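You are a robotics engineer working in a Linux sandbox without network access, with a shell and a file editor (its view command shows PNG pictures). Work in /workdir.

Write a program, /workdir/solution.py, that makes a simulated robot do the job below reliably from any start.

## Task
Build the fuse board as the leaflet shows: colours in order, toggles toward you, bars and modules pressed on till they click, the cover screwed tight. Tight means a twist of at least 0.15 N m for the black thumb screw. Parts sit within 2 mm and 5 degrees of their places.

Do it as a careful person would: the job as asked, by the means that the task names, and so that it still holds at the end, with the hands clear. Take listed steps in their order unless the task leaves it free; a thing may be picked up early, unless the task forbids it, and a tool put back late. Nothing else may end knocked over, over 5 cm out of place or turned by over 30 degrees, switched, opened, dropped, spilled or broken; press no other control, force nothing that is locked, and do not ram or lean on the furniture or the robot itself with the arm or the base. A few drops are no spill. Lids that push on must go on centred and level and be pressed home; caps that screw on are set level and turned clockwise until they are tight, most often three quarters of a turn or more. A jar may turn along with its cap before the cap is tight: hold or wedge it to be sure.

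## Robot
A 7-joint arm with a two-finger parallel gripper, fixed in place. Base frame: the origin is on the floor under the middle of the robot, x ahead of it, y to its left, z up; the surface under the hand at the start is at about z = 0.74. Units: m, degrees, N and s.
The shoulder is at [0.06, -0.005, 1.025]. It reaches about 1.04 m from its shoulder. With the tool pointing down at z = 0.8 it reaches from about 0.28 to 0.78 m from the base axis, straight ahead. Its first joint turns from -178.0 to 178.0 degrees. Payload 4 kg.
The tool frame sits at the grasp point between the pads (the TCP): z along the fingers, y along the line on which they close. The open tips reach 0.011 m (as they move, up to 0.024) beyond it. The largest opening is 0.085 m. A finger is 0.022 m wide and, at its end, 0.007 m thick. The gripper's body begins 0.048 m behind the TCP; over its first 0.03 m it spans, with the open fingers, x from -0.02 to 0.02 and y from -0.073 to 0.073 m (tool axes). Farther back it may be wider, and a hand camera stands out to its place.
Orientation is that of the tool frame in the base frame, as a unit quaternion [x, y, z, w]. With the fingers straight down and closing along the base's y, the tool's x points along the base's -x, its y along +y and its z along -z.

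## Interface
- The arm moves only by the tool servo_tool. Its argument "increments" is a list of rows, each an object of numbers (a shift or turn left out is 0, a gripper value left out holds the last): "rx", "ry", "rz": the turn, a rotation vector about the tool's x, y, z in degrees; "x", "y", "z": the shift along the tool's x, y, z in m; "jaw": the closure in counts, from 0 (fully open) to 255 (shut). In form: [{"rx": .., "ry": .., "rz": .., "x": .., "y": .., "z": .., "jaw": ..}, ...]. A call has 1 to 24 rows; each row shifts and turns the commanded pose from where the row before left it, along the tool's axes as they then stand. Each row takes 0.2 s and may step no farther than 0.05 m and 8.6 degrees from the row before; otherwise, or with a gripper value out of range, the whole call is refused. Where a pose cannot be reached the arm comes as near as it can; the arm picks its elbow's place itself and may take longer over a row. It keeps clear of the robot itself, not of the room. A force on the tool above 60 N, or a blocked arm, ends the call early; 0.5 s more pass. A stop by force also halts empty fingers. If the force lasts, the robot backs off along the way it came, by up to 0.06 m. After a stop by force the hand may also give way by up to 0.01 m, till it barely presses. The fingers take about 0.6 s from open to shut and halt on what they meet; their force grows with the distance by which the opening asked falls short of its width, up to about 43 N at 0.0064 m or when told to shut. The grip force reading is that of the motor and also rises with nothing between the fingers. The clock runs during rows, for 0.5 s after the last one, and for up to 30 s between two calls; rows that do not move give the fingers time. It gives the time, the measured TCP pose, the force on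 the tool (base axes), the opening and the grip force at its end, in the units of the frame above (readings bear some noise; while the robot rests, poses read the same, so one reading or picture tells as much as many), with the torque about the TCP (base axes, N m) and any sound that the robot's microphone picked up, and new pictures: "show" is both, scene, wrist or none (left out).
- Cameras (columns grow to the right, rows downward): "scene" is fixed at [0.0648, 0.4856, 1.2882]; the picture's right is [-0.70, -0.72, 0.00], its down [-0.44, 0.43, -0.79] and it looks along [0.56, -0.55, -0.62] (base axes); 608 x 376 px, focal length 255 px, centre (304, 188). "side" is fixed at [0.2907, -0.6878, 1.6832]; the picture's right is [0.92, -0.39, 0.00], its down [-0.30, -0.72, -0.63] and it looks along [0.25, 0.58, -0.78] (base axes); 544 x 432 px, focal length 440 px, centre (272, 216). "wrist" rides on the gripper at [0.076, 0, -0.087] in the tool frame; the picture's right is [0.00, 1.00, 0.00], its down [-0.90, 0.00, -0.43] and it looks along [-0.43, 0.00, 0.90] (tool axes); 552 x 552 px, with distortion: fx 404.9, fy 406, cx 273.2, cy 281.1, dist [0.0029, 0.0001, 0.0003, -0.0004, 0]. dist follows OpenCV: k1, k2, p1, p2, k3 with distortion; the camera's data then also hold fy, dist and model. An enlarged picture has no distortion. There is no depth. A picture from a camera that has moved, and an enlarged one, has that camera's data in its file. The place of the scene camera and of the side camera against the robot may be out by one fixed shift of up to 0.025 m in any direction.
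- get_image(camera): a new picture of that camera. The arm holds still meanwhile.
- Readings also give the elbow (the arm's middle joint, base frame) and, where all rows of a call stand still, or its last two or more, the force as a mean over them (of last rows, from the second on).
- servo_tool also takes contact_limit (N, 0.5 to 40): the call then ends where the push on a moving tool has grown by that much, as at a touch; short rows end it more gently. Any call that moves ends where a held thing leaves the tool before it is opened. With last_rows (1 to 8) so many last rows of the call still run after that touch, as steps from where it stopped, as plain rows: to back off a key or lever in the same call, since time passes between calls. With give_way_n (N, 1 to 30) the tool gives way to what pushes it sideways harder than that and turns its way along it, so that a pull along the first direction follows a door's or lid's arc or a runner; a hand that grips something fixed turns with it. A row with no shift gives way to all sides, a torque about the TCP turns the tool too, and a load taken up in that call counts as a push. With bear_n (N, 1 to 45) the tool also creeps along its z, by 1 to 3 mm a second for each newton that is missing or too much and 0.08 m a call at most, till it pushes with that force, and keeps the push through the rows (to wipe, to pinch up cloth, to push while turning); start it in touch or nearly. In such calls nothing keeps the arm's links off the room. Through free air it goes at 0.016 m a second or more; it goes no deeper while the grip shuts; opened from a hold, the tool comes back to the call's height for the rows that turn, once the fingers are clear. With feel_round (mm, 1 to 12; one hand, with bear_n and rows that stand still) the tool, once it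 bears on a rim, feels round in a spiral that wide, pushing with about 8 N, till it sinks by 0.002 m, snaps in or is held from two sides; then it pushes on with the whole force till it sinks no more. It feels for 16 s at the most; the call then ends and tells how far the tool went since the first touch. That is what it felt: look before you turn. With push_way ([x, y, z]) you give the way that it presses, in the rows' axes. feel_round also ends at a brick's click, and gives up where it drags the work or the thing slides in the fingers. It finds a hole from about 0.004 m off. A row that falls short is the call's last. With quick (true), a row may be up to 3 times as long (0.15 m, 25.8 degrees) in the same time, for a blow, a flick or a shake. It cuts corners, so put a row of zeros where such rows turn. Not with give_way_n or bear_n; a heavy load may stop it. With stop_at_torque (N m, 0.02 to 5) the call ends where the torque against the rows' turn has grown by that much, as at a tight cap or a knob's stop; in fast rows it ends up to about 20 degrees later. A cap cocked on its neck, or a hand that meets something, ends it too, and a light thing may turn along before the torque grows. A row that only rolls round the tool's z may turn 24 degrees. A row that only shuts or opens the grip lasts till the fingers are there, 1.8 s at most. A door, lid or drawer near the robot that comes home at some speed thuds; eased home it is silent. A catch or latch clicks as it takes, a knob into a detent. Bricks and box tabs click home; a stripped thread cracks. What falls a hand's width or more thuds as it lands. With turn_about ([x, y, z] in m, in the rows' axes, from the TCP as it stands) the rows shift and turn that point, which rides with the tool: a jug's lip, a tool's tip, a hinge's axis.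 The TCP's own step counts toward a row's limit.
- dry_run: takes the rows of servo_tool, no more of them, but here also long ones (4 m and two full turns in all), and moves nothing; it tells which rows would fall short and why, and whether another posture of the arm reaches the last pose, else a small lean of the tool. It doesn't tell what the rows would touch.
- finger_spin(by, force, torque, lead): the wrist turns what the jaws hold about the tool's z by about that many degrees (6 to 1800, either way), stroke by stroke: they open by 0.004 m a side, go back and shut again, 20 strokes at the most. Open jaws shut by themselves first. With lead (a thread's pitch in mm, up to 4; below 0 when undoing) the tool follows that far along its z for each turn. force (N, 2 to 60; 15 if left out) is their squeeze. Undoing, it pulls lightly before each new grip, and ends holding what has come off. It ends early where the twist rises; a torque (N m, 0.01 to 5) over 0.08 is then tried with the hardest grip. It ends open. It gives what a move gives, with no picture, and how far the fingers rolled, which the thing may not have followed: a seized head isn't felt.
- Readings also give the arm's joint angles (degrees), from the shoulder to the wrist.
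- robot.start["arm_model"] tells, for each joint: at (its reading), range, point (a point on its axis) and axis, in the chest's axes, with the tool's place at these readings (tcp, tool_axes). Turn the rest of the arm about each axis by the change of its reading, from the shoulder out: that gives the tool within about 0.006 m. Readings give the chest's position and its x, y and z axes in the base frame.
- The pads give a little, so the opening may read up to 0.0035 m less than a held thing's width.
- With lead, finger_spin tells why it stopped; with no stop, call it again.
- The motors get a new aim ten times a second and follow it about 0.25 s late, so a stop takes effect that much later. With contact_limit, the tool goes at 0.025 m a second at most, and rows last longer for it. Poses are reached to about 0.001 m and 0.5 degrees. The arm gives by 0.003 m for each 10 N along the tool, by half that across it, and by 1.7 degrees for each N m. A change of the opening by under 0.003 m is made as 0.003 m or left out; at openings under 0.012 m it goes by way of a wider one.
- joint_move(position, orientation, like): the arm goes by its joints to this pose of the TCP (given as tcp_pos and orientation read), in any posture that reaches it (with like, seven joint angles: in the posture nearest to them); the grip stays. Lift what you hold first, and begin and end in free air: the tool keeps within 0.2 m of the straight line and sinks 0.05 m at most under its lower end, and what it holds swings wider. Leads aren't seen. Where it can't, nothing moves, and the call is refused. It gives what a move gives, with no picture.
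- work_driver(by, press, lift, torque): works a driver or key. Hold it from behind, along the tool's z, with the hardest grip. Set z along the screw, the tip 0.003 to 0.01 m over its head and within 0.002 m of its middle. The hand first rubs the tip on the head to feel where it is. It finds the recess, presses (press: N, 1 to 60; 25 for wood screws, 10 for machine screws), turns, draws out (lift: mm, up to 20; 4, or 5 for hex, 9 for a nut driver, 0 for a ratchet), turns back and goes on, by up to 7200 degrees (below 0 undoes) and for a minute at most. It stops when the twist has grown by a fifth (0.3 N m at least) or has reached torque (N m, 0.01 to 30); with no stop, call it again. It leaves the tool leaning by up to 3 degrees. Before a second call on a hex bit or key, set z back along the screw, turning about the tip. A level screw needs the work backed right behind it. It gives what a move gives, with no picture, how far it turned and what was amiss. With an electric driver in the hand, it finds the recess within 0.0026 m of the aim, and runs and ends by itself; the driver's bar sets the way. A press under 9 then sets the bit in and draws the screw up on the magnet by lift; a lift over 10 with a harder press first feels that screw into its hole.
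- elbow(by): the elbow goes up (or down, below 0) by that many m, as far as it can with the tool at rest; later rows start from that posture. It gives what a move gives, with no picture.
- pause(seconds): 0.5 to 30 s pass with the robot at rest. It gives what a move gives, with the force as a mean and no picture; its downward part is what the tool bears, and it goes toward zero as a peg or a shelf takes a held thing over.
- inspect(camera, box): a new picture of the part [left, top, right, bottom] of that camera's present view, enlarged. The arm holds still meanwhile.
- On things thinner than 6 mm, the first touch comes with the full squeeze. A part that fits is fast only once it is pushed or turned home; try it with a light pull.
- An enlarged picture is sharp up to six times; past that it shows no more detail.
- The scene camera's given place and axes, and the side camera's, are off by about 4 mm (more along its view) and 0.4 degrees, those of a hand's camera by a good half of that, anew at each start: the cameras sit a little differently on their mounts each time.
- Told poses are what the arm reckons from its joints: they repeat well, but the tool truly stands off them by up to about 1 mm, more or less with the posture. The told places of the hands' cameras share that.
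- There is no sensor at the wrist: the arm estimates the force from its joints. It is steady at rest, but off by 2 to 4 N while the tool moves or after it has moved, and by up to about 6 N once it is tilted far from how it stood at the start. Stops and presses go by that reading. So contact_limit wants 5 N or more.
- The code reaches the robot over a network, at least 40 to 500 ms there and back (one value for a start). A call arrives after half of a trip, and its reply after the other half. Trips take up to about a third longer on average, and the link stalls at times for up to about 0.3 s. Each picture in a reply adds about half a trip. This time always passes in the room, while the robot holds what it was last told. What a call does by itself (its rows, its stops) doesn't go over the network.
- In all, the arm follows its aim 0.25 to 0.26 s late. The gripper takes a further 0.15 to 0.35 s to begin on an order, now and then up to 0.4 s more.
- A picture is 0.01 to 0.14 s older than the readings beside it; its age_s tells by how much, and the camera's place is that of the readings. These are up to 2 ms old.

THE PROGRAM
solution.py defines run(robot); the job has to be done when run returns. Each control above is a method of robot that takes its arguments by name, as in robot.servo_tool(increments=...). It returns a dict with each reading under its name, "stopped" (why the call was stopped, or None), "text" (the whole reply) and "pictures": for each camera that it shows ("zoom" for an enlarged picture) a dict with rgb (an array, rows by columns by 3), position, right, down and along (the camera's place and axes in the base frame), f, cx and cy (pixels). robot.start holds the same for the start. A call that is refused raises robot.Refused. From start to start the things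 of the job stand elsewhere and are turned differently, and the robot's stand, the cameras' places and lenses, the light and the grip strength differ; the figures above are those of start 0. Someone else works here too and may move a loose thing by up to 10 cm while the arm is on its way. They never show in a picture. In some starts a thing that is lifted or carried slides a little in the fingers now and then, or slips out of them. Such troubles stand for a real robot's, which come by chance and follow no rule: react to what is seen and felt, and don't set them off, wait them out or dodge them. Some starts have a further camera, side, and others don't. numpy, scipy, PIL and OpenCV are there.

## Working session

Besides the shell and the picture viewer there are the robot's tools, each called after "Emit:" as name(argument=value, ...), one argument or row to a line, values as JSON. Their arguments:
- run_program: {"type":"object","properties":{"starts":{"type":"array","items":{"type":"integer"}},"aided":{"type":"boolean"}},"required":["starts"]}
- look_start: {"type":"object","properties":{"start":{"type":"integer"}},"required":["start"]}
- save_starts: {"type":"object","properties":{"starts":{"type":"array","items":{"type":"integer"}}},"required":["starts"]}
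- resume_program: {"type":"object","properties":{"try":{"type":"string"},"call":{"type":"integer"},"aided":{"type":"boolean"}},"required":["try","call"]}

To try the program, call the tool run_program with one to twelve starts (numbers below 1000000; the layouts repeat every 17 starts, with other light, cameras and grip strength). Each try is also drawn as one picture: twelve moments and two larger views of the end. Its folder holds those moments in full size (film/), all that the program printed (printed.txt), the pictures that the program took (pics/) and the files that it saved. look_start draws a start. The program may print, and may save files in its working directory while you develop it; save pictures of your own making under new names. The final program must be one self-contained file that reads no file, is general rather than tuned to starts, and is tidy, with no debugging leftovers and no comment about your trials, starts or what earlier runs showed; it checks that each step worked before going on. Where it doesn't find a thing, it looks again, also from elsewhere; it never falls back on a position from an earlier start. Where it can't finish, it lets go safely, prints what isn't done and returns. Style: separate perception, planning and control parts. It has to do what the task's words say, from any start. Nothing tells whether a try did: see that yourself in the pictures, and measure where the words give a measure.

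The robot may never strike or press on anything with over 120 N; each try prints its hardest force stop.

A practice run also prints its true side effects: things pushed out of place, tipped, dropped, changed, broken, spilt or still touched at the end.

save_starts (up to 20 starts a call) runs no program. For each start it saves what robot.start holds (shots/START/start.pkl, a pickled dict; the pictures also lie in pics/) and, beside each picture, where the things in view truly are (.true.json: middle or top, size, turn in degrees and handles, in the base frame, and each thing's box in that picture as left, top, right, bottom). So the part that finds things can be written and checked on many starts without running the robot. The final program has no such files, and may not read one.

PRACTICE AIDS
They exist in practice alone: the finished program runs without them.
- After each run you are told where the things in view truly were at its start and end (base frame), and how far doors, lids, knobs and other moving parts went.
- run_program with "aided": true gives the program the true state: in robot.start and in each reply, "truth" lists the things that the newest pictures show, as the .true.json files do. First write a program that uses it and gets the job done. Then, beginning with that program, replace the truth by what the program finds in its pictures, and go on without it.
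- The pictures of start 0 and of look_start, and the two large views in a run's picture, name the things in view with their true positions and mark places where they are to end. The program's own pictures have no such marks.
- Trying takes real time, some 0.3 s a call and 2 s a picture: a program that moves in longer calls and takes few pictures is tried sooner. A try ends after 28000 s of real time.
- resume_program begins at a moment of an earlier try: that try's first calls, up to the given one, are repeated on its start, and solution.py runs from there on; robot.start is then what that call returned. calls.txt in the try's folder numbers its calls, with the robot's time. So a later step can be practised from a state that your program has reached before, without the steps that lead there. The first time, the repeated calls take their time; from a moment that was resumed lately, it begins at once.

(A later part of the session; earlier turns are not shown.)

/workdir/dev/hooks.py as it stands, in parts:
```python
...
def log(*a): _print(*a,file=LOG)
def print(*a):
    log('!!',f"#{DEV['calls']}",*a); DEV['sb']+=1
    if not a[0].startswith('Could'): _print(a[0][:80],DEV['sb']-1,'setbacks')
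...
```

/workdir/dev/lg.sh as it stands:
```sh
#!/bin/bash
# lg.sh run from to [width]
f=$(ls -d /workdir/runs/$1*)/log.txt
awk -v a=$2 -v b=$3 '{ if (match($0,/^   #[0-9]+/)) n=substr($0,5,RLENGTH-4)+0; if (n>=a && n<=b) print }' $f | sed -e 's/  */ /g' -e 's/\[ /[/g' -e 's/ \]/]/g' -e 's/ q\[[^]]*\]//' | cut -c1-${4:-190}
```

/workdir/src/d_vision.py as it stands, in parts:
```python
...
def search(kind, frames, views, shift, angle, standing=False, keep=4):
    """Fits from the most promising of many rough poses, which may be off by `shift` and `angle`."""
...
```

```bash
cd /workdir && cat > dev/ins.py <<'EOF'
import sys,re,glob
for d in sorted(glob.glob(f'/workdir/runs/{sys.argv[1]}*')):
    out=[];name='';cur=None
    for l in open(d+'/log.txt'):
        if l.startswith('=='): name=' '.join(l.split()[4:6])
        if l.startswith(' line_up'): cur=[name.split(' call')[0][:12],re.search(r'lean\d+',l)[0]]; out.append(cur)
        m=re.search(r'#(\d+).*?(cont=(?:7|11)|bear=\d+) .*rel\[(.*?)\] F \[(.*?)\]',l)
        if m and cur is not None and ('TOUCH' in l or 'snap' in l or 'bear=40' in l):
            cur.append(f"#{m[1]}{'T' if 'TOUCH' in l else 'B'}{'*' if 'snap' in l else ''}({' '.join(m[3].split())})")
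        if l.startswith(' glance') and cur is not None:
            g=re.search(r'\[(.*?)\]',l); cur.append('G '+(' '.join(g[1].split()) if g else 'None')); cur=None
    print(d[-12:])
    for c in out:
        if len(sys.argv)<3 or re.search(sys.argv[2],c[0]): print('  ',' '.join(c))
EOF
python dev/ins.py 019 'break|blank|isol|teal'
```

```text
/019_start35
   red isolator lean15 #342T(0.2 -1.1 6.2) #343B*(0.9 -1.6 0.2) G 1.6 -0. 0.4 0. -0.1 -0.3
   teal leakage lean15 #372T(0.9 0. 7.5) #373T(0.8 0.2 3.9) #375B(3.3 -0.3 -5.8)
   teal leakage lean15 #384T(1.1 0.1 6.1) #386B(2.3 -0.1 0.3)
   teal leakage lean15 #393T(0.7 0.5 6.1) #395B(1.2 -0.2 0.4) #396B*(0.6 0.1 0.5) G 1.3 -0. 0.2 -0.1 -0.1 -0.2
   black breake lean0 #421T(0.4 1.2 39.6) #422T(-0.5 0.6 7.7)
   black breake lean0 #429T(-0.3 0.1 7.9) #430T(-0.3 -0.3 7.4) #431B*(0.4 -0.3 0.4) G -0. -0.3 0.4 -0.1 0.5 0.
   yellow break lean0 #456T(0.8 -0.3 6.4) #457B*(0.5 -0.4 0.4) G -0.2 -0.3 0.4 -0.1 1.3 -0.1
   blue breaker lean0 #481T(-0.2 0.3 5.8) #482B*(-0.1 0.1 0.) G -0.1 -0. 0.2 -0.1 0.1 -0.
   orange break lean0 #505T(0.8 -0.1 5.6) #506B*(0.7 -0.1 0.5) G -1.7 -0.3 0.5 -0.4 1.7 -0.
   purple break lean0 #532T(-0.8 0.4 6.) #533B*(-0.3 -0. 0.3) G -1.2 -0.1 0.3 -0.1 0.3 -0.
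   green breake lean0 #557T(-0.2 -0.2 5.5) #558B*(0.3 -0.4 0.5) G -0.9 -0.4 0.5 -0.1 0.7 -0.
   blank lean0 #590T(0.5 0.2 6.1) #591B*(1.6 0.3 0.5) G 1.2 -0.1 0. -0.1 0.2 -0.1
   blank lean1 #657T(-0.6 0.2 15.7) #658T(-0.6 0.1 15.4)
   blank lean2 #665T(1. 0.4 10.9) #666T(0.9 -0.2 4.7) #667B*(1.1 -0.1 -0.7) G -0.8 0. 0.8 -0.1 2. -0.1
/019_start36
/019_start38
   red isolator lean0 #354T(-0.1 0.6 4.1) #355B*(-0.4 1.1 0.1) G 1.6 -0.1 0.2 -0.5 -0.4 0.4
   teal leakage lean1 #380T(-0.2 0.4 6.7) #381B*(-0.5 1. 0.2) G 1.1 0.1 0.4 -0.4 -0.7 0.4
   black breake lean0 #409T(0.8 -0.3 1.2) #411B(1.1 0.8 -1.2)
   black breake lean0 #418T(-0.2 0.7 5.6) #420B(0.7 1.6 0.7) #421B*(-0.9 0.8 0.6) G -0.1 0. 0.5 -0.1 0.3 -0.1
   yellow break lean0 #465T(0.2 0.4 6.1) #466B*(-0.1 1.7 0.7) G -1.2 0.1 0.5 -0.3 0.2 -0.
   blue breaker lean0 #492T(0.1 0.8 5.6) #493B*(-0.7 1. 1.) G -0.1 0.3 0.4 -0.4 0.8 0.
   orange break lean0 #518T(1. 0.7 1.2) #520B(1.4 1.3 -1.7)
   orange break lean0 #527T(-1.2 1. 6.2) #528B*(-1.2 1.3 0.8) G -0.1 0.3 0.4 -0.2 0.2 -0.1
   purple break lean0 #553T(-0.8 0.8 6.) #554B*(-0.6 1.7 0.7) G 0.1 0.3 0.6 -0.1 0.3 0.
   green breake lean0 #578T(-0.7 0.9 6.2) #579B*(-0.9 1.3 1.) G 0.2 0.4 0.6 -0.4 0.4 -0.
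   blank lean1 #649B(-0.1 1.1 -2.4)
   blank lean2 #659B(0.7 1.6 -1.4) G 4. 0.1 0.5 -0.2 -4. -0.1
/019_start39
   red isolator lean15 #300T(0.8 1.1 3.9) #301B*(0.5 1.4 0.7) G 1.3 -0.1 0.2 0.1 -0.4 -0.
   teal leakage lean0 #346T(0.2 0.1 72.5) #347T(0.3 0. 72.)
   teal leakage lean0 #354T(-0.2 -0.3 72.3) #355T(0.1 0. 71.1) #357T(2.5 -3.6 6.8) #359B*(2.6 0.3 -0.8) G -0.4 0.1 0.8 0.7 0.3 -0.6
   black breake lean0 #383T(-0.8 0.5 72.7) #384T(-0.6 0.5 72.7)
   black breake lean0 #391T(0.5 -0.4 71.) #392T(0.7 -0.4 71.) #394T(5. -0.8 1.3) #396B(5. 0.3 -0.4) G 3.3 -0.3 0.7 -0.2 -1.1 1.5
   black breake lean0 #454T(-0. 0.4 5.2) #455B*(-0.2 1.9 1.) G -0.1 0.3 0.4 -0. 0.7 -0.
   yellow break lean0 #479T(-0. 1.4 6.5) #480B*(0.1 1.5 0.8) G -0.2 0.4 0.4 -0.1 1. -0.
   blue breaker lean1 #503T(0.4 -1.4 6.7) #505B(0.6 1.2 0.)
   blue breaker lean0 #512T(-0.8 1.1 6.3) #513B*(-0.6 2.1 1.) G -0.1 0.4 0.6 -0.1 0.4 0.2
   orange break lean0 #537T(1. 0.9 1.1) #539B(0.7 1.7 0.9)
   orange break lean0 #546T(-0.3 1. 5.9) #547B*(-0.3 1.9 0.7) G -0.1 0.3 0.3 -0. 0.5 -0.1
   purple break lean0 #574T(-0.2 0.7 5.9) #575B*(-0.3 0.9 0.4) G -0.3 0.4 0.5 0.1 0.2 -0.
   green breake lean1 #599T(1.6 0.8 5.7) #600B*(1.5 1.4 0.4) G -0.4 0.4 0.4 0.2 0.5 -0.
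   blank lean3 #628T(0.7 -0.8 6.3) #630B(2.1 1.2 -2.8)
   blank lean3 #638T(0.7 1. 0.) #640B(1.1 1.5 -0.4) G 2.3 -0.2 0.2 -0.1 0.1 -0.1
/019_start40
   red isolator lean15 #261T(-0.2 -1.2 5.8) #262B*(-0.4 -0.6 -0.5) G -0.4 -0. 0.4 0. 0.2 -0.3
   teal leakage lean0 #309T(-0. 0.6 6.3) #310B*(-0.1 0.9 0.6) G -0.5 -0. 0.2 -0. 0.3 -0.1
   black breake lean0 #334T(0.1 0.5 5.9) #335B*(-0.2 0.7 -1.3) G 0.2 0.4 0.2 -0.2 0.2 -0.1
   yellow break lean0 #360T(1.3 0.6 0.9) #362B(1.8 0.6 -2.)
   yellow break lean1 #370T(1. 0.3 0.8) #372B(1.5 0.6 0.6) #373B*(-0.8 0.5 1.1) G -0.2 0.2 0.1 -0.2 0.3 -0.1
   blue breaker lean0 #397T(0.1 1.2 5.3) #398B*(0. 0.7 -1.3) G -0.1 0.3 0.3 -0.2 0.8 -0.
   orange break lean1 #422T(1.1 -0.2 0.3) #424B(1.7 0.1 -2.)
   orange break lean1 #432T(1.5 0.2 0.7) #434B(1.8 0.5 0.3) G 2.8 0.4 0.5 0.1 -3. 0.9
   orange break lean0 #485T(1.1 0.6 0.8) #487B(1.5 0.6 -1.9)
   orange break lean0 #494T(-0.8 0.3 5.4) #495B*(-0.5 0.3 0.2) G -0.2 0.4 0.3 0.1 0.3 0.5
   purple break lean0 #522T(0.1 1.1 5.9) #523B*(0. 0.6 -2.1) G -0. 0.4 0.3 -0. -0.1 0.5
   green breake lean0 #548T(0.5 0.6 4.7) #549B*(0.3 0.4 -0.4) G 1.2 0.4 0.4 -0.1 1. 0.6
   blank lean16 #584T(0.3 0. 2.1) #586B(0.1 0.5 -1.5)
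   blank lean17 #594T(1.2 0.3 -0.3) #596B(1.5 0.8 -0.6) G 1.1 0. 1.5 -0.4 0.8 0.2
   blank lean2 #675B(0.2 0.4 -3.9)
   blank lean2 #683T(0.2 0.8 -1.9) #685B(0.2 1.2 -2.) G 2.6 -0.1 0.1 0.2 -2.5 -0.3
   blank lean1 #743T(-0.2 0. 5.1) #744B*(0.8 0. -1.8) G 1.4 0.1 0. -0.3 -1.5 0.1
   blank lean1 #771T(-0.6 0.1 14.1) #772T(-0.9 0.2 13.8)
   blank lean1 #779T(1.3 -0.2 19.2) #780T(1.3 -0.1 19.2) #782T(-1.1 1.1 12.4)
   blank lean1 #789T(-1.7 0.2 12.) #790T(-1.6 -0. 3.2) #791B*(-1.1 0.2 -3.5) G -0.6 0. 0.8 -0.3 0.4 0.2
/019_start42
   red isolator lean15 #260T(-0.3 -0.5 5.6) #261B*(0.3 -0.6 -0.3) G 0.4 -0.1 0.2 0.1 0.3 0.1
   teal leakage lean15 #286T(-0.8 -1. 5.4) #287B*(-0.4 -0.9 -0.4) G -0.2 -0. 0.2 -0.1 -0.1 0.2
   black breake lean0 #314T(0.3 1.5 5.8) #316B(0.3 5.7 2.5)
   black breake lean2 #323T(0. -0.1 5.3) #324B*(0. -0.7 -0.7) G -0. 0.4 0.2 0. -0.2 -0.
   yellow break lean0 #347T(-0.1 0.2 4.9) #348B*(-0. -0.5 -0.9) G -0.1 0.3 0.2 -0.3 -0.3 -0.
   blue breaker lean1 #371T(-0.1 0.5 4.6) #372B*(-0.1 -0.6 -1.8) G -0.1 0.3 0.1 -0.3 0.1 -0.
   orange break lean0 #398T(-0.3 -0. 4.7) #399B*(-0.2 -0.8 -1.9) G -0.1 0.3 0.1 -0.2 -0.1 -0.1
   purple break lean0 #426T(-0.6 0.3 4.9) #427B*(-0.5 0. -0.5) G -0.4 0.4 0.3 -0.2 1.2 -0.1
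   green breake lean0 #451T(0. 1.2 5.9) #453B(0.4 5.9 2.3)
   green breake lean2 #460T(0.1 0.3 5.1) #461B*(0.2 -0.8 -0.8) G 0. 0.4 0.1 -0. -0.2 -0.1
   blank lean1 #513T(1.5 -0.7 -2.7) #515B(1.5 -1. -5.7)
   blank lean3 #522T(-0.6 0.5 3.) #523B*(-0.1 -1.7 -2.5) G 0.5 0. -0. -0.5 0.4 0.2
   blank lean1 #589T(0.1 0.7 5.3) #591B(0.4 4.1 2.4)
   blank lean2 #598T(-0.1 -0.9 14.1) #599T(0. -1.4 3.3) #600B*(-0.1 -1.2 -2.8) G -0.8 -0. 0.2 -0.1 1.4 0.3
/019_start46
   red isolator lean15 #295T(-0.8 -1.1 5.4) #296B*(-0.9 -1.1 -0.2) G -0.6 -0. 0.2 -0.2 -0.1 -0.
   teal leakage lean1 #320T(-0.1 1.7 6.2) #322B(-0.2 6.5 2.9)
   teal leakage lean2 #329T(0. -0.9 6.) #330B*(0.1 -1.1 -0.4) G 0.4 -0.1 0.2 -0.1 -0.1 0.3
   black breake lean1 #354T(0.9 1.9 6.4) #356B(1. 6.7 2.5)
   black breake lean2 #363T(0.8 -0.2 5.5) #364B*(0.5 -0.7 0.2) G -0.3 0.3 0.3 -0. 0.9 -0.
   yellow break lean1 #388T(0.4 0.3 5.4) #389B*(0.4 -0. -1.2) G -0.2 0.2 0.1 -0.4 0.6 -0.1
   blue breaker lean1 #413T(0. 1.2 6.5) #415B(0.4 4.6 3.8)
   blue breaker lean2 #422T(-0.7 -0. 5.9) #423B*(-0.5 -0.5 0.2) G -0.1 0.3 0.2 -0.2 -0.3 -0.
   orange break lean1 #446T(-0.3 0.4 6.1) #447B*(-0.1 -0.4 -1.2) G -0.1 0.3 0.1 -0.4 -0. -0.1
   purple break lean0 #471T(0.5 1.1 6.7) #473B(0.9 4.1 4.5)
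   purple break lean1 #480T(0.5 -0.5 5.4) #481B*(0.4 -0.8 0.1) G -0. 0.3 0.3 0.2 0.7 -0.
   green breake lean1 #507T(1.6 -0.6 0.4) #509B(2.8 -0.2 -2.3)
   green breake lean1 #516T(-0.4 0.2 5.4) #517B*(-0.1 -0.5 -0.1) G 0.1 0.3 0.2 -0.3 -0.6 -0.1
   blank lean1 #544T(1.4 1.7 3.6) #546B(1.6 4.9 1.5)
   blank lean2 #553T(1.2 0.9 3.6) #555B(1.4 -1. -2.7) G 2.9 0.4 -0.1 -0.1 0.2 0.3
   blank lean0 #623T(0.6 -0.4 2.2) #624B*(1.5 -0.6 -2.2) G 0.9 0. -0.1 -0.2 0.3 -0.1
   blank lean1 #677T(0.3 1.4 15.5) #678T(0.1 1.1 5.5) #680B(0.3 3.7 3.1)
   blank lean2 #687T(-0.8 0.3 5.) #688B*(-0.4 -1.1 -3.4) G -0.8 0. 0.4 -0.5 1.4 0.3
/019_start48
```

```bash
cd /workdir && for s in 39 38 46; do echo $s; grep -E '^(==| line_up| hold| glance)' runs/019_start$s/log.txt | sed -e 's/  */ /g' -e 's/\[ /[/g' -e 's/ \]/]/g' | awk '/^== 9 /,/^== 19/' | grep -E 'line_up|==' | cut -c1-90 | sed 's/ call.*//' | tr '\n' ' ' | sed 's/== /\n/g; s/line_up//g; s/ fit the//g'; echo; done
```

```text
39

9 red isolator   [0.2 -1.1 0.2 0. -0. -0.2] lean15 sight0.17 agr0.34 sup0.75 
10 teal leakage module   [-2.2 -0. 0.6 0. 0.1 0.] lean0 sight0.14 agr0.23 sup0.74   [-2. -0.1 0.4 0. 0.1 -0.] lean0 sight0.14 agr0.27 sup0.75 
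11 black breaker   [-2.1 -0.3 0.5 0. 0.1 0.] lean0 sight0.12 agr0.24 sup0.74   [-2.2 -0.1 0.3 0. 0.1 0.] lean0 sight0.11 agr0.20 sup0.73   [0.4 -1.2 0.5 0. -0. 0.1] lean0 sight0.20 agr0.34 sup0.74 
12 yellow breaker   [0.5 -1. 0.5 0. -0. 0.1] lean0 sight0.21 agr0.36 sup0.71 
13 blue breaker   [0.9 -1.3 0.6 -0. -0. 0.1] lean1 sight0.23 agr0.37 sup0.72   [0.8 -1.4 0.5 0. -0.1 0.1] lean0 sight0.23 agr0.38 sup0.72 
14 orange breaker   [0.5 -1.3 0.7 0. -0.1 0.1] lean0 sight0.21 agr0.35 sup0.73   [0.6 -1.4 0.7 -0. -0.1 0.] lean0 sight0.20 agr0.35 sup0.75 
15 purple breaker   [-0.5 -0.3 0.7 0. 0. 0.] lean0 sight0.16 agr0.25 sup0.72 
16 green breaker   [-2. -0.3 0.7 0. 0.1 -0.] lean1 sight0.14 agr0.26 sup0.72 
17 blank   [0.3 -1.5 0.3 -0. -0.1 0.] lean3 sight0.25 agr0.39 sup0.71   [0.2 -1.5 0.5 -0. -0.1 0.] lean3 sight0.25 agr0.37 sup0.69 
38

9 red isolator   [1.1 -0.1 0.1 -0. -0. 0.] lean0 sight0.22 agr0.38 sup0.75 
10 teal leakage module   [1. 0.2 0.2 -0. -0. 0.1] lean1 sight0.21 agr0.36 sup0.73 
11 black breaker   [1.2 0.3 0.2 -0. -0. 0.] lean0 sight0.19 agr0.35 sup0.72   [1.1 -0.2 0.4 -0. -0. 0.] lean0 sight0.20 agr0.34 sup0.70 
12 yellow breaker   [-1. -0.5 0.4 -0. -0. 0.1] lean0 sight0.10 agr0.20 sup0.77 
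13 blue breaker   [1.2 0.1 0.5 -0. -0. 0.] lean0 sight0.23 agr0.36 sup0.67 
14 orange breaker   [1. 0.1 0.3 -0. -0.1 -0.1] lean0 sight0.20 agr0.36 sup0.69   [1.3 0.1 0.4 -0. -0.1 -0.] lean0 sight0.21 agr0.36 sup0.68 
15 purple breaker   [1. -0. 0.6 0. -0.1 -0.1] lean0 sight0.23 agr0.37 sup0.70 
16 green breaker   [1. 0.2 0.6 -0. -0.2 -0.1] lean0 sight0.26 agr0.40 sup0.70 
17 blank   [0.8 0.1 0.5 -0. -0.1 -0.] lean1 sight0.25 agr0.37 sup0.66   [0.8 0.2 0.8 -0. -0.1 -0.1] lean2 sight0.26 agr0.39 sup0.63 
46

9 red isolator   [-0.4 0.6 0.6 -0. -0. -0.1] lean15 sight0.17 agr0.32 sup0.82 
10 teal leakage module   [-0.5 0.7 0.5 0. -0. -0.] lean1 sight0.23 agr0.37 sup0.77   [-0.2 0.9 0.4 -0. -0. -0.] lean2 sight0.22 agr0.37 sup0.79 
11 black breaker   [-0.2 0.9 0.4 -0. -0. -0.] lean1 sight0.19 agr0.33 sup0.77   [-0.4 0.9 0.2 -0. -0. -0.1] lean2 sight0.19 agr0.34 sup0.78 
12 yellow breaker   [-0.2 0.5 0.4 -0. -0. -0.1] lean1 sight0.19 agr0.35 sup0.75 
13 blue breaker   [-0.2 0.9 0.2 -0. -0. -0.] lean1 sight0.25 agr0.37 sup0.76   [-0.2 0.6 0.1 -0. -0. -0.] lean2 sight0.24 agr0.37 sup0.76 
14 orange breaker   [-0.3 0.7 0.2 -0. -0. -0.] lean1 sight0.25 agr0.37 sup0.76 
15 purple breaker   [-0.2 0.9 0.1 -0. -0.1 -0.1] lean0 sight0.23 agr0.36 sup0.78   [-0.3 0.9 0.2 -0. -0.1 -0.1] lean1 sight0.24 agr0.38 sup0.79 
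16 green breaker   [-0.3 0.6 0.1 -0. -0.1 -0.1] lean1 sight0.29 agr0.42 sup0.77   [-0.4 1. 0.3 -0. -0.1 -0.] lean1 sight0.27 agr0.42 sup0.77 
17 blank   [-0.4 1. 0.5 -0.1 -0.1 -0.] lean1 sight0.26 agr0.38 sup0.77   [-0.2 1.1 0.3 -0.1 -0.1 -0.] lean2 sight0.26 agr0.39 sup0.76   [-0.4 1. 0.1 -0. -0.1 -0.] lean0 sight0.26 agr0.39 sup0.77 
18 blank   [-0.2 1.4 0.3 -0.1 -0. 0.] lean1 sight0.26 agr0.43 sup0.73   [-0.2 1.6 0.4 -0.1 -0. 0.1] lean2 sight0.25 agr0.40 sup0.74 
19 comb 
```

```bash
cd /workdir && dev/lg.sh 019_start39 338 400 | grep -v -E 'se(4|8|9|1[0-9]|2[0-4]) \[' ; sed -n 1,297p src/a_geometry.py | grep -n -E "^(def|class) |    def "
```

```text
 #338 690s se1 [668.4 371.7 815.1] e0.2/0.4 F [1.2 -1.3 -0.2] w44.8 
 #339 692s se6 cont=20 [667.8 372.3 845.7] e1.3/0.5 F [-0.9 -1.7 -4.7] w44.8 
 hold 340 [-1. 0.3 -0.8 -0.1 -0.1 -0.1] sup0.74 agr0.59
 hold 342 [-0. 0. 0.1 0. -0. -0.] sup0.72 agr0.72
 line_up [-2.2 -0. 0.6 0. 0.1 0.] lean0 sight0.14 agr0.23 sup0.74
 #343 699s se1 cont=10 [532. 83.7 907.2] e0.6/0.3 rel[-0.1 -0.4 77.9] F [-1.3 0.4 -2.3] w44.8 
 #344 700s se1 cont=8.0 [532.3 83.6 904.] e0.2/0.3 rel[0. -0.2 74.7] F [-0.9 -0.2 -3.6] w44.8 
 #345 700s se1 cont=8.0 [532.5 83.4 901.8] e1.6/0.4 rel[0.2 0. 72.5] F [-0.6 -2.4 1.2] w44.8 
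 #346 702s se24 cont=7 [532.6 83.4 901.8] e73.1/0.4 rel[0.2 0.1 72.5] F [0.1 -2.8 -1.4] w44.8 TOUCH 
 #347 703s se24 cont=11 [532.5 83.3 901.3] e71.0/0.2 rel[0.3 0. 72.] F [-0.9 -1.4 -2.3] w44.8 TOUCH 
 #348 704s se3 [532.6 83.6 911.8] e0.6/0.1 rel[0. 0.2 82.5] F [-2. -0.9 -4.6] w44.8 
 hold 350 [-0. 0. -0. 0.1 0.1 -0.] sup0.72 agr0.72
 line_up [-2. -0.1 0.4 0. 0.1 -0.] lean0 sight0.14 agr0.27 sup0.75
 #351 707s se2 cont=10 [531.9 83.6 907.6] e0.8/0.5 rel[-0.2 -0.5 78.5] F [0.3 -1.3 -2.5] w44.8 
 #352 708s se1 cont=8.0 [531.8 83.5 903.9] e0.4/0.4 rel[-0.1 -0.6 74.8] F [0.3 -1.2 -2.1] w44.8 
 #353 709s se1 cont=8.0 [532.3 83.5 902.] e1.9/0.7 rel[-0.1 -0.1 72.9] F [-2.1 -2.7 1.7] w44.8 
 #354 710s se24 cont=7 [532.1 83.6 901.4] e73.2/0.4 rel[-0.2 -0.3 72.3] F [-0.9 -1.3 -2.7] w44.8 TOUCH 
 #355 712s se24 cont=11 [532.4 83.3 900.2] e70.1/0.1 rel[0.1 0. 71.1] F [-0.5 -0.8 -1.7] w44.8 TOUCH 
 #356 720s se8 bear=9 feel=3 [528.6 80.9 836.] e64.4/0.6 rel[2.5 -3.8 6.9] F [-1.5 -0.8 -3.2] w44.8 STOP:stopped in row 8: it sank and bears again, or is held from two sides; the commanded p
 #357 722s se4 cont=7 [528.8 80.9 835.9] e11.8/0.1 rel[2.5 -3.6 6.8] F [0.1 -0.4 -3.] w44.8 TOUCH 
 #358 724s se8 bear=28 [528.2 80.8 835.1] e1.0/0.7 rel[2.6 -4.2 6.] F [-9.4 -1.3 25.9] w44.8 
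 #359 726s se8 bear=40 [532.8 80.8 828.3] e8.2/0.6 rel[2.6 0.3 -0.8] F [-5.8 -2.7 38.] w44.8 {'heard': 'snap'}
 #360 728s se5 bear=2 [531.9 80.7 828.3] e0.9/0.6 rel[2.7 -0.6 -0.8] F [3.1 -0.4 -0.1] w44.8 
 #361 729s se1 [531.9 80.7 828.4] e0.1/0.1 rel[2.7 -0.6 -0.7] F [-1.1 -0.9 -1.6] w61.4 
 glance 364 [-0.4 0.1 0.8 0.7 0.3 -0.6] sight0.66 agr0.65 sup0.70 sight0.31 agr0.43 sup0.58
== 11 fit the black breaker call 364 t 733.0 cpu 45 pics 91
 refine black breaker [366, 368] [555.1 413.9 749.4 -90.2 -0. 0.1] -> [553.4 414. 748.7 -90.1 0.1 -0.1] sight1.9 agr0.76 new0.48 sup0.68 mk0.91
 pick black breaker [5.2 0. 66.4 180. 0. 180.] w45 c0.5 lean0
 last_look 370 True sight0.98 agr0.74 sup0.70
 #371 749s se2 cont=12 [553.4 409.4 841.5] e1.0/0.2 F [-1.1 -0.1 -0.3] w61.1 
 #372 751s se4 cont=8.0 [553.3 409.7 828.5] e0.7/0.2 F [-0.1 0.2 1.1] w61.1 
 #373 752s se4 cont=8.0 [553.3 409.3 814.9] e1.4/0.1 F [0.3 0.2 0.9] w61.1 
 #374 754s se1 [553.4 409.3 815.4] e1.3/0.1 F [0.2 -0.1 0.2] w44.8 
 #375 756s se7 cont=20 [553.7 408.7 845.9] e0.8/0.1 F [-0.3 -1. -4.3] w44.8 
 hold 376 [-1.1 -0.2 -0.5 -0.1 -0.1 0.] sup0.69 agr0.55
 #378 763s se1 [532.5 53.3 910.] e1.1/0.1 F [0.5 -0.1 -0.3] w44.8 
 hold 379 [0. 0. 0. -0. -0. -0.] sup0.66 agr0.73
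 line_up [-2.1 -0.3 0.5 0. 0.1 0.] lean0 sight0.12 agr0.24 sup0.74
 #380 764s se2 cont=10 [531.5 55.9 906.5] e1.6/0.2 rel[-1.1 -0.5 77.] F [-0.3 -1.3 -0.8] w44.8 
 #381 765s se2 cont=8.0 [531.7 55.6 902.6] e0.9/0.1 rel[-0.8 -0.3 73.1] F [-0.9 -0.6 -0.3] w44.8 
 #382 766s se1 cont=8.0 [532.5 55.8 902.2] e1.7/0.1 rel[-1. 0.5 72.7] F [-1.1 -0.1 3.1] w44.8 
 #383 767s se24 cont=7 [532.5 55.6 902.2] e72.9/0.1 rel[-0.8 0.5 72.7] F [-1.6 -0.9 0.5] w44.8 TOUCH 
 #384 769s se24 cont=11 [532.5 55.4 902.2] e71.7/0.0 rel[-0.6 0.5 72.7] F [-0.3 -0.3 0.] w44.8 TOUCH 
 #385 770s se2 [532.1 55.1 911.6] e0.5/0.2 rel[-0.3 0.1 82.1] F [-0.4 -2. -4.1] w44.8 
 hold 387 [0. 0. -0. -0.1 0.1 -0.] sup0.66 agr0.73
 line_up [-2.2 -0.1 0.3 0. 0.1 0.] lean0 sight0.11 agr0.20 sup0.73
 #388 772s se2 cont=10 [531.7 54.5 906.9] e0.8/0.3 rel[0.4 -0.5 77.6] F [0.3 -2. -1.7] w44.8 
 #389 773s se1 cont=8.0 [531.6 54.8 902.9] e0.8/0.3 rel[0.1 -0.6 73.6] F [0.4 0.1 -0.2] w44.8 
 #390 774s se1 cont=8.0 [531.7 54.5 900.4] e0.9/0.2 rel[0.4 -0.5 71.1] F [0.7 -0.7 -0.8] w44.8 
 #391 775s se24 cont=7 [531.8 54.4 900.3] e69.9/0.2 rel[0.5 -0.4 71.] F [0.4 -0.5 -0.4] w44.8 TOUCH 
 #392 777s se24 cont=11 [531.8 54.2 900.3] e70.2/0.0 rel[0.7 -0.4 71.] F [-0.3 1.1 -0.1] w44.8 TOUCH 
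 #393 786s se8 bear=9 feel=3 [531.5 49.9 830.6] e69.9/1.1 rel[5. -0.8 1.3] F [0.8 1. 0.8] w44.8 STOP:stopped in row 8: it sank and bears again, or is held from two sides; the commanded pose 
 #394 787s se3 cont=7 [531.5 49.9 830.6] e6.3/0.2 rel[5. -0.8 1.3] F [1. -1.1 0.1] w44.8 TOUCH 
 #395 789s se8 bear=28 [532.6 49.8 830.3] e1.1/0.5 rel[5.1 0.3 1.] F [-7.6 -2.7 27.1] w44.8 
 #396 792s se8 bear=40 [532.6 49.9 828.9] e1.4/0.5 rel[5. 0.3 -0.4] F [-9.2 -1. 38.8] w45.1 
 #397 793s se5 bear=2 [532.2 49.6 828.9] e0.5/0.2 rel[5.3 -0.1 -0.4] F [-0.4 -0.4 -0.2] w44.8 
 #398 795s se1 [532.2 49.6 828.9] e0.0/0.0 rel[5.3 -0.1 -0.4] F [-0.7 -0.5 -0.5] w61.1 
 glance 401 [3.3 -0.3 0.7 -0.2 -1.1 1.5] sight0.71 agr0.62 sup0.44 sight0.21 agr0.35 sup0.62
22:def pose(position=(0, 0, 0), rotation=None):
30:def turn(axis, degrees):
34:def turned(axis, degrees):
38:def shift_mm(x=0.0, y=0.0, z=0.0):
42:def raised(frame, height):
46:def inverse(frame):
50:def carry(frame, points):
54:def rotvec(rotation):
58:def twist(frame):
63:def untwist(six):
67:def gap(a, b, point=(0, 0, 0)):
73:def unit(vector):
77:def heading(vector):
81:def angle_between(a, b):
85:def wrap(degrees):
89:class Solid:
92:    def __init__(self, corners_mm, colour, paint=False):
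106:    def holds(self, points):
110:def block(x, y, z, colour, bevel=0.0):
119:def patch(x, y, z, colour):
126:def prism(outline, axis, ends, colour):
131:def lathe(centre, axis, profile, colour, sides=16, paint=False):
138:def disc(centre, axis, place, radius, colour):
142:class Shape:
145:    def __init__(self, solids, spacing=2 * MM):
161:    def holds(self, points):
168:    def _sample_edges(self):
195:    def hides(self, eye, points):
206:def ray_hits(planes, eye, rays, reach):
216:class Boxes:
219:    def __init__(self, centres, axes, halves):
222:    def __len__(self):
225:    def __getitem__(self, chosen):
228:    def __add__(self, other):
233:    def none():
236:    def at(self, frame):
239:    def grown(self, margin):
242:    def extents(self):
245:    def lowest(self):
248:    def crossed(self, eye, rays, reach):
257:    def clearance(self, frames, others, most=0.02):
281:def box_gaps(centre_a, axes_a, half_a, centre_b, axes_b, half_b):
```

```bash
cd /workdir && F='^ #[0-9]+ [0-9]+s se[0-9]+ \[.*(w85.[0-9] )$'; dev/lg.sh 019_start35 148 172 200| grep -v -E "$F"; echo; dev/lg.sh 019_start38 104 128 200 | grep -v -E "$F"; echo; dev/lg.sh 019_start39 58 112 170 | grep -v -E "$F"; grep ' S .* bar' runs/019_start3[89]/log.txt
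```

```text
 refine green bar [151, 153] [475.5 -503. 760.7 17.3 11.9 -124.] -> [475.7 -505.2 747.1 23.3 0.2 -90.4] sight2.0 agr0.83 new0.81 sup0.79 mk0.99
 refine green bar [151, 153, 156, 158] [475.5 -503. 760.7 17.3 11.9 -124.] -> None
!! #158 Could not fit the green bar yet: it is not where it was.
 review [162, 165, 167] [('green bar', array([476.1, -505.2, 746.2, -156.8, -0.1, 91.8]))]
 refine green bar [169, 171] [476.1 -505.2 746.2 -156.8 -0.1 91.8] -> [475.9 -505.1 747.1 -156.7 -0.2 90.3] sight2.0 agr0.81 new0.78 sup0.79 mk0.98
 pick green bar [0. 10.4 15.5 90. 30. 180.] w84 c2.1 lean60
 last_look 173 True sight1.00 agr0.73 sup0.75

 refine green bar [107, 109] [409.3 -431.2 745.7 -39.2 -0.1 -89.8] -> None
 refine green bar [107, 109, 111, 113] [409.3 -431.2 745.7 -39.2 -0.1 -89.8] -> None
!! #113 Could not fit the green bar yet: it is not where it was.
 review [117, 120, 122] [('green bar', array([412.9, -352.2, 744.6, 142. , -0.1, 88.]))]
 refine green bar [124, 126] [412.9 -352.2 744.6 142. -0.1 88.] -> [412.2 -354. 746.6 142.1 -0.2 90.3] sight2.0 agr0.81 new0.80 sup0.72 mk0.98
 pick green bar [0. 10.1 17.6 90. 45. 180.] w84 c2.6 lean45
 last_look 128 True sight1.00 agr0.74 sup0.66

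 refine green bar [61, 63] [411.4 -319.2 751.1 -108.2 5.5 -89.9] -> [410.3 -318.1 750.5 -108.4 6.9 -90.5] sight2.0 agr0.83 new0.80 sup0.62 mk0.98
 pick green bar [0. -11.5 7.5 -90. -90. 0.] w84 c1.9 lean7
 last_look 65 True sight1.00 agr0.72 sup0.67
 #67 145s se3 cont=8.0 [412.8 -331.4 782.3] e1.4/0.3 F [-0.7 0.2 1.1] w85.1 
 #68 146s se4 cont=8.0 [415.2 -327.2 769.1] e1.6/0.5 F [-0.5 0.7 -0.5] w85.1 
 #69 148s se8 cont=10 [418.2 -316.9 763.4] e1.8/0.2 F [-1.4 -0.5 -0.3] w85.1 
 #70 150s se1 [418.8 -318.9 767.6] e5.8/0.5 F [-2.5 -1.2 6.] w73.6 
 #71 152s se1 [418.8 -319.4 767.2] e5.5/0.6 F [-0.6 0.2 -0.5] w84.7 
 #72 153s se4 [416.9 -320.5 798.] e1.9/0.3 F [-0.3 -1. -1.1] w84.7 
 #73 156s se9 [417.4 -320.6 874.1] e1.5/0.2 F [0.9 -2.2 -1.2] w84.7 
!! #73 Could not fit the green bar yet: the fingers did not get hold of it.
 #74 158s se8 [430.2 -320. 853.9] e2.2/0.2 F [-0.7 -0.9 -0.9] w84.7 
 #75 159s se1 [431.8 -319.9 851.4] e0.9/0.2 F [0.5 -0.6 1.8] w84.7 
 #77 164s se20 [398.2 -313.2 849.9] e1.1/0.2 F [1.2 0.9 0.5] w84.7 
 refine green bar [76, 78] [410.4 -318.2 750.7 -108.4 6.9 -90.3] -> [408. -308.1 745.7 76.5 0.1 72.5] sight2.0 agr0.80 new0.77 sup0.77 mk0.97
 #79 170s se24 [410.2 -266.2 834.4] e1.1/0.1 F [0.6 -2.6 -1.9] w84.7 
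 #80 171s se5 [412.1 -258.9 831.8] e1.6/0.5 F [-0.1 -2.8 -0.6] w84.7 
 #82 177s se23 [350.8 -329.1 826.8] e1.0/0.3 F [-0.3 3. -0.1] w84.7 
 refine green bar [76, 78, 81, 83] [410.4 -318.2 750.7 -108.4 6.9 -90.3] -> [408.6 -308.1 745.9 -103.4 -0. -72.2] sight4.0 agr0.84 new0.79 sup0.67 mk0.96
 pick green bar [0. -12. 12.3 -90. 30. 180.] w84 c2.2 lean42
 #84 183s se24 [391. -326. 826.9] e1.3/0.4 F [-1.2 0.3 -0.8] w84.7 
 #85 186s se24 [406.7 -321.8 826.2] e26.1/83.7 F [1.3 0.1 -0.6] w84.7 {'out of reach, approached as far as the arm can': 'row 11 (row 11: joint 6, 7 at its end (1 is at t
 #86 187s se10 [404.4 -322. 826.2] e52.9/105.8 F [0.2 -1.4 -0.3] w84.7 {'out of reach, approached as far as the arm can': 'row 1 (row 1: joint 6, 7 at its end (1 is at th
 stretch
 #87 190s se8 [404.3 -321.7 878.] e0.3/0.0 F [-1.3 -1.1 -1.1] w84.7 
 #88 191s se18 [403.5 -321.2 895.7] e173.8/41.3 F [-0.9 0.3 -2.3] w84.7 {'out of reach, approached as far as the arm can': 'row 2 (row 2: joint 6, 7 at its end (1 is at t
 #89 203s jo0 [383.3 -268.3 1060.5] e0.7/0.2 F [-1.1 -0.6 -3.1] w84.7 
 #90 207s se17 [439.4 -315.1 786.6] e0.5/0.2 F [0.5 0.3 1.5] w84.7 
 last_look 91 True sight1.00 agr0.64 sup0.34
 #93 210s se4 cont=8.0 [431.6 -305. 775.3] e0.5/0.1 F [0.2 -1.6 0.] w84.7 
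 #94 211s se4 cont=8.0 [422.1 -306.1 766.4] e0.4/0.1 F [2. -0.6 0.3] w84.7 
 #95 214s se8 cont=10 [415.2 -314.4 760.6] e0.6/0.2 F [-0.1 -1.9 -0.3] w84.7 
 #96 215s se1 [414.6 -315.3 760.8] e0.6/0.2 F [0.1 -0.3 0.6] w84.0 
 #97 217s se6 cont=20 [414.6 -315.3 791.6] e0.8/0.2 F [-0.6 -1.7 -2.4] w84.0 
 hold 98 [-2.4 0.1 -1.1 0.9 13.4 -0.9] sup0.63 agr0.73
!! #98 Could not fit the green bar yet: it slid in the fingers.
 put_down [324.9 -354.2 747. 140. 0. -90.] lean47
 #99 222s se24 [377.9 -336.2 875.4] e0.6/0.4 F [-1.9 2.2 -0.3] w84.0 
 #100 228s se24 [324.7 -358.8 876.] e0.7/0.5 F [0.4 -0.4 -0.6] w84.0 
 #101 231s se10 [318.7 -360.8 790.] e0.6/0.2 F [-1.8 1.7 -0.3] w84.0 
 hold 102 [-1.1 -0.1 0.3 -0. 5.1 -0.1] sup0.68 agr0.72
 #103 233s se7 cont=10 [318.9 -361.1 765.1] e0.5/0.1 F [-0.5 2.1 0.6] w84.0 
 #104 236s se14 cont=6 [319.1 -360.6 760.8] e6.9/0.3 F [-1.5 2.6 2.4] w84.0 TOUCH 
 refine green bar [109, 111] [324.7 -353.9 746.9 140. 0.2 -90.1] -> [324. -354.2 746. 140. -0. -90.2] sight2.0 agr0.80 new0.76 sup0.67 mk0.96
 pick green bar [0. -13. 14. -90. 30. 180.] w84 c2.5 lean60
 last_look 113 True sight1.00 agr0.69 sup0.73
runs/019_start38/log.txt:  S blue bar [ 510.3 -325.3  758.5  -89.7   -0.7    0.2]
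runs/019_start38/log.txt:  S green bar [ 417.4 -426.1  762.3  141.1    0.7 -169.6]
runs/019_start39/log.txt:  S blue bar [ 455.7 -198.6  756.5   90.3    1.1    1.4]
runs/019_start39/log.txt:  S green bar [ 411.4 -319.2  751.1 -108.2    5.5  -89.9]
```

```bash
cd /workdir && grep -E '^   #(7[4-9]|8[0-9]) ' runs/019_start39/log.txt | sed -e 's/  */ /g' -e 's/F \[[^]]*\]//' | cut -c1-330; grep -c 'out of reach' runs/019_start*/log.txt; grep -h 'out of reach' runs/019_start{35,38,40,42,46}/log.txt | sed -e 's/  */ /g' -e 's/F \[[^]]*\]//' -e 's/out of reach, approached as far as the arm can//' | cut -c1-220
```

```text
 #74 158s se8 [ 430.2 -320. 853.9] e2.2/0.2  w84.7 q[-22 47 30 78 -15 74 15] 
 #75 159s se1 [ 431.8 -319.9 851.4] e0.9/0.2  w84.7 q[-22 48 30 78 -16 73 15] 
 #77 164s se20 [ 398.2 -313.2 849.9] e1.1/0.2  w84.7 q[-25 34 41 112 -55 48 -30] 
 #79 170s se24 [ 410.2 -266.2 834.4] e1.1/0.1  w84.7 q[ 19 42 51 121 0 19 13] 
 #80 171s se5 [ 412.1 -258.9 831.8] e1.6/0.5  w84.7 q[ 25 47 52 120 9 20 20] 
 #82 177s se23 [ 350.8 -329.1 826.8] e1.0/0.3  w84.7 q[-85 38 -13 130 84 -31 82] 
 #84 183s se24 [ 391. -326. 826.9] e1.3/0.4  w84.7 q[ -23 42 42 101 138 -56 -131] 
 #85 186s se24 [ 406.7 -321.8 826.2] e26.1/83.7  w84.7 q[ -7 90 111 85 101 -117 -175] {'out of reach, approached as far as the arm can': 'row 11 (row 11: joint 6, 7 at its end (1 is at the shoulder); short by 0.004 m and 6.0 degrees)'}
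 #86 187s se10 [ 404.4 -322. 826.2] e52.9/105.8  w84.7 q[ -7 89 110 85 102 -117 -175] {'out of reach, approached as far as the arm can': 'row 1 (row 1: joint 6, 7 at its end (1 is at the shoulder); short by 0.002 m and 6.0 degrees)'}
 #87 190s se8 [ 404.3 -321.7 878. ] e0.3/0.0  w84.7 q[ -7 83 110 82 108 -118 -176] 
 #88 191s se18 [ 403.5 -321.2 895.7] e173.8/41.3  w84.7 q[ -7 80 110 82 110 -117 -175] {'out of reach, approached as far as the arm can': 'row 2 (row 2: joint 6, 7 at its end (1 is at the shoulder); short by 0.009 m and 0.0 degrees)'}
 #89 203s jo0 [ 383.3 -268.3 1060.5] e0.7/0.2  w84.7 q[-39 15 1 86 0 79 -91] 
runs/019_start35/log.txt:15
runs/019_start36/log.txt:0
runs/019_start38/log.txt:0
runs/019_start39/log.txt:3
runs/019_start40/log.txt:0
runs/019_start42/log.txt:0
runs/019_start46/log.txt:0
runs/019_start48/log.txt:0
 #737 1368s se24 [538.1 -33.2 897.2] e165.7/37.3  w30.0 q[ -37 87 -118 91 -95 -117 175] {'': 'row 18 (row 18: joint 6, 7 at its end (1 is at the shoulder); short by 0.027 m and 6.0 degrees)'}
 #740 1373s se15 [530. -32.5 916.5] e221.9/13.8  w30.0 q[ -37 84 -119 91 -98 -118 176] {'': 'row 2 (row 2: joint 6, 7 at its end (1 is at the shoulder); short by 0.01 m and 0.0 degrees)'}
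 #790 1457s se24 [376.6 238.9 897.3] e12.9/10.8 rel[-175.8 -9.6 106.7]  w30.0 q[ -6 99 -136 113 -100 -118 175] {'': 'row 23 (row 23: joint 6, 7 at its end (1 is at the shoulder); short by 0.006 m and 5.0 degrees)'}
 #791 1458s se7 [372.4 239.3 898.3] e87.2/11.3 rel[-180. -9.2 107.7]  w30.0 q[ -6 99 -136 114 -101 -117 175] {'': 'row 2 (row 2: joint 6, 7 at its end (1 is at the shoulder); short by 0.008 m and 0.0 degrees)'}
 #792 1460s se13 [ 371.2 240.7 1003.3] e62.6/19.7 rel[-181.2 -7.8 212.7]  w30.0 q[ -5 83 -138 103 -111 -117 175] {'': 'row 8 (row 8: joint 6, 7 at its end (1 is at the shoulder); short by 0.01 m and 3.0 degrees)'}
 #794 1461s se9 [368.7 240. 973.8] e162.2/9.5 rel[-183.7 -8.5 183.2]  w30.0 q[ -5 88 -138 107 -109 -118 175] {'': 'row 3 (row 3: joint 6, 7 at its end (1 is at the shoulder); short by 0.028 m and 2.0 degrees)'}
 #795 1463s se11 [367.1 240.2 999.9] e67.2/19.2 rel[-185.3 -8.3 209.3]  w30.0 q[ -4 84 -139 104 -111 -118 176] {'': 'row 5 (row 5: joint 6, 7 at its end (1 is at the shoulder); short by 0.005 m and 1.0 degrees)'}
 #797 1464s se9 [364.7 239.5 971.4] e159.7/8.9 rel[-187.7 -9. 180.8]  w30.0 q[ -5 88 -138 108 -109 -117 175] {'': 'row 3 (row 3: joint 6, 7 at its end (1 is at the shoulder); short by 0.027 m and 2.0 degrees)'}
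 #798 1466s se11 [ 363.2 239.9 1000. ] e68.7/19.5 rel[-189.2 -8.6 209.4]  w30.0 q[ -4 85 -139 105 -112 -118 175] {'': 'row 5 (row 5: joint 6, 7 at its end (1 is at the shoulder); short by 0.006 m and 1.0 degrees)'}
 #801 1473s se24 cont=6 [360.7 240.1 872.6] e63.8/0.8 rel[-191.7 -8.4 82. ]  w30.0 {'': 'row 9 (row 9: joint 6, 7 at its end (1 is at the shoulder); short by 0.005 m and 0.0 degrees)'}
 #802 1475s se8 cont=6 [358.7 240.2 853.2] e76.2/0.8 rel[-193.7 -8.3 62.6]  w30.0 {'': 'row 6 (row 6: joint 6, 7 at its end (1 is at the shoulder); short by 0.005 m and 0.0 degrees)'}
 #805 1479s se10 [356.9 239.9 901.1] e51.0/27.5 rel[-195.5 -8.6 110.5]  w84.8 q[ -2 92 -129 114 -104 -117 175] {'': 'row 4 (row 4: joint 6, 7 at its end (1 is at the shoulder); short by 0.008 m and 5.0 degrees)'}
 #806 1480s se13 [354.9 239.8 961.7] e109.6/16.4 rel[-197.5 -8.6 171.1]  w84.8 q[ -2 84 -132 108 -110 -118 176] {'': 'row 4 (row 4: joint 6, 7 at its end (1 is at the shoulder); short by 0.017 m and 0.0 degrees)'}
 #814 1508s se19 [310.8 252.8 931.5] e57.0/26.5 rel[-241.6 4.4 140.9]  w84.8 q[ 110 16 54 124 17 39 -166] {'': "row 10 (row 10: the arm would meet the robot's body; short by 0.01 m and 5.0 degrees)"}
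 #817 1519s se18 [286.4 301.4 950.4] e52.4/24.2 rel[-265.9 53.1 159.8]  w84.8 q[ 97 21 23 113 31 58 -175] {'': "row 13 (row 13: the arm would meet the robot's body; short by 0.011 m and 5.0 degrees)"}
```

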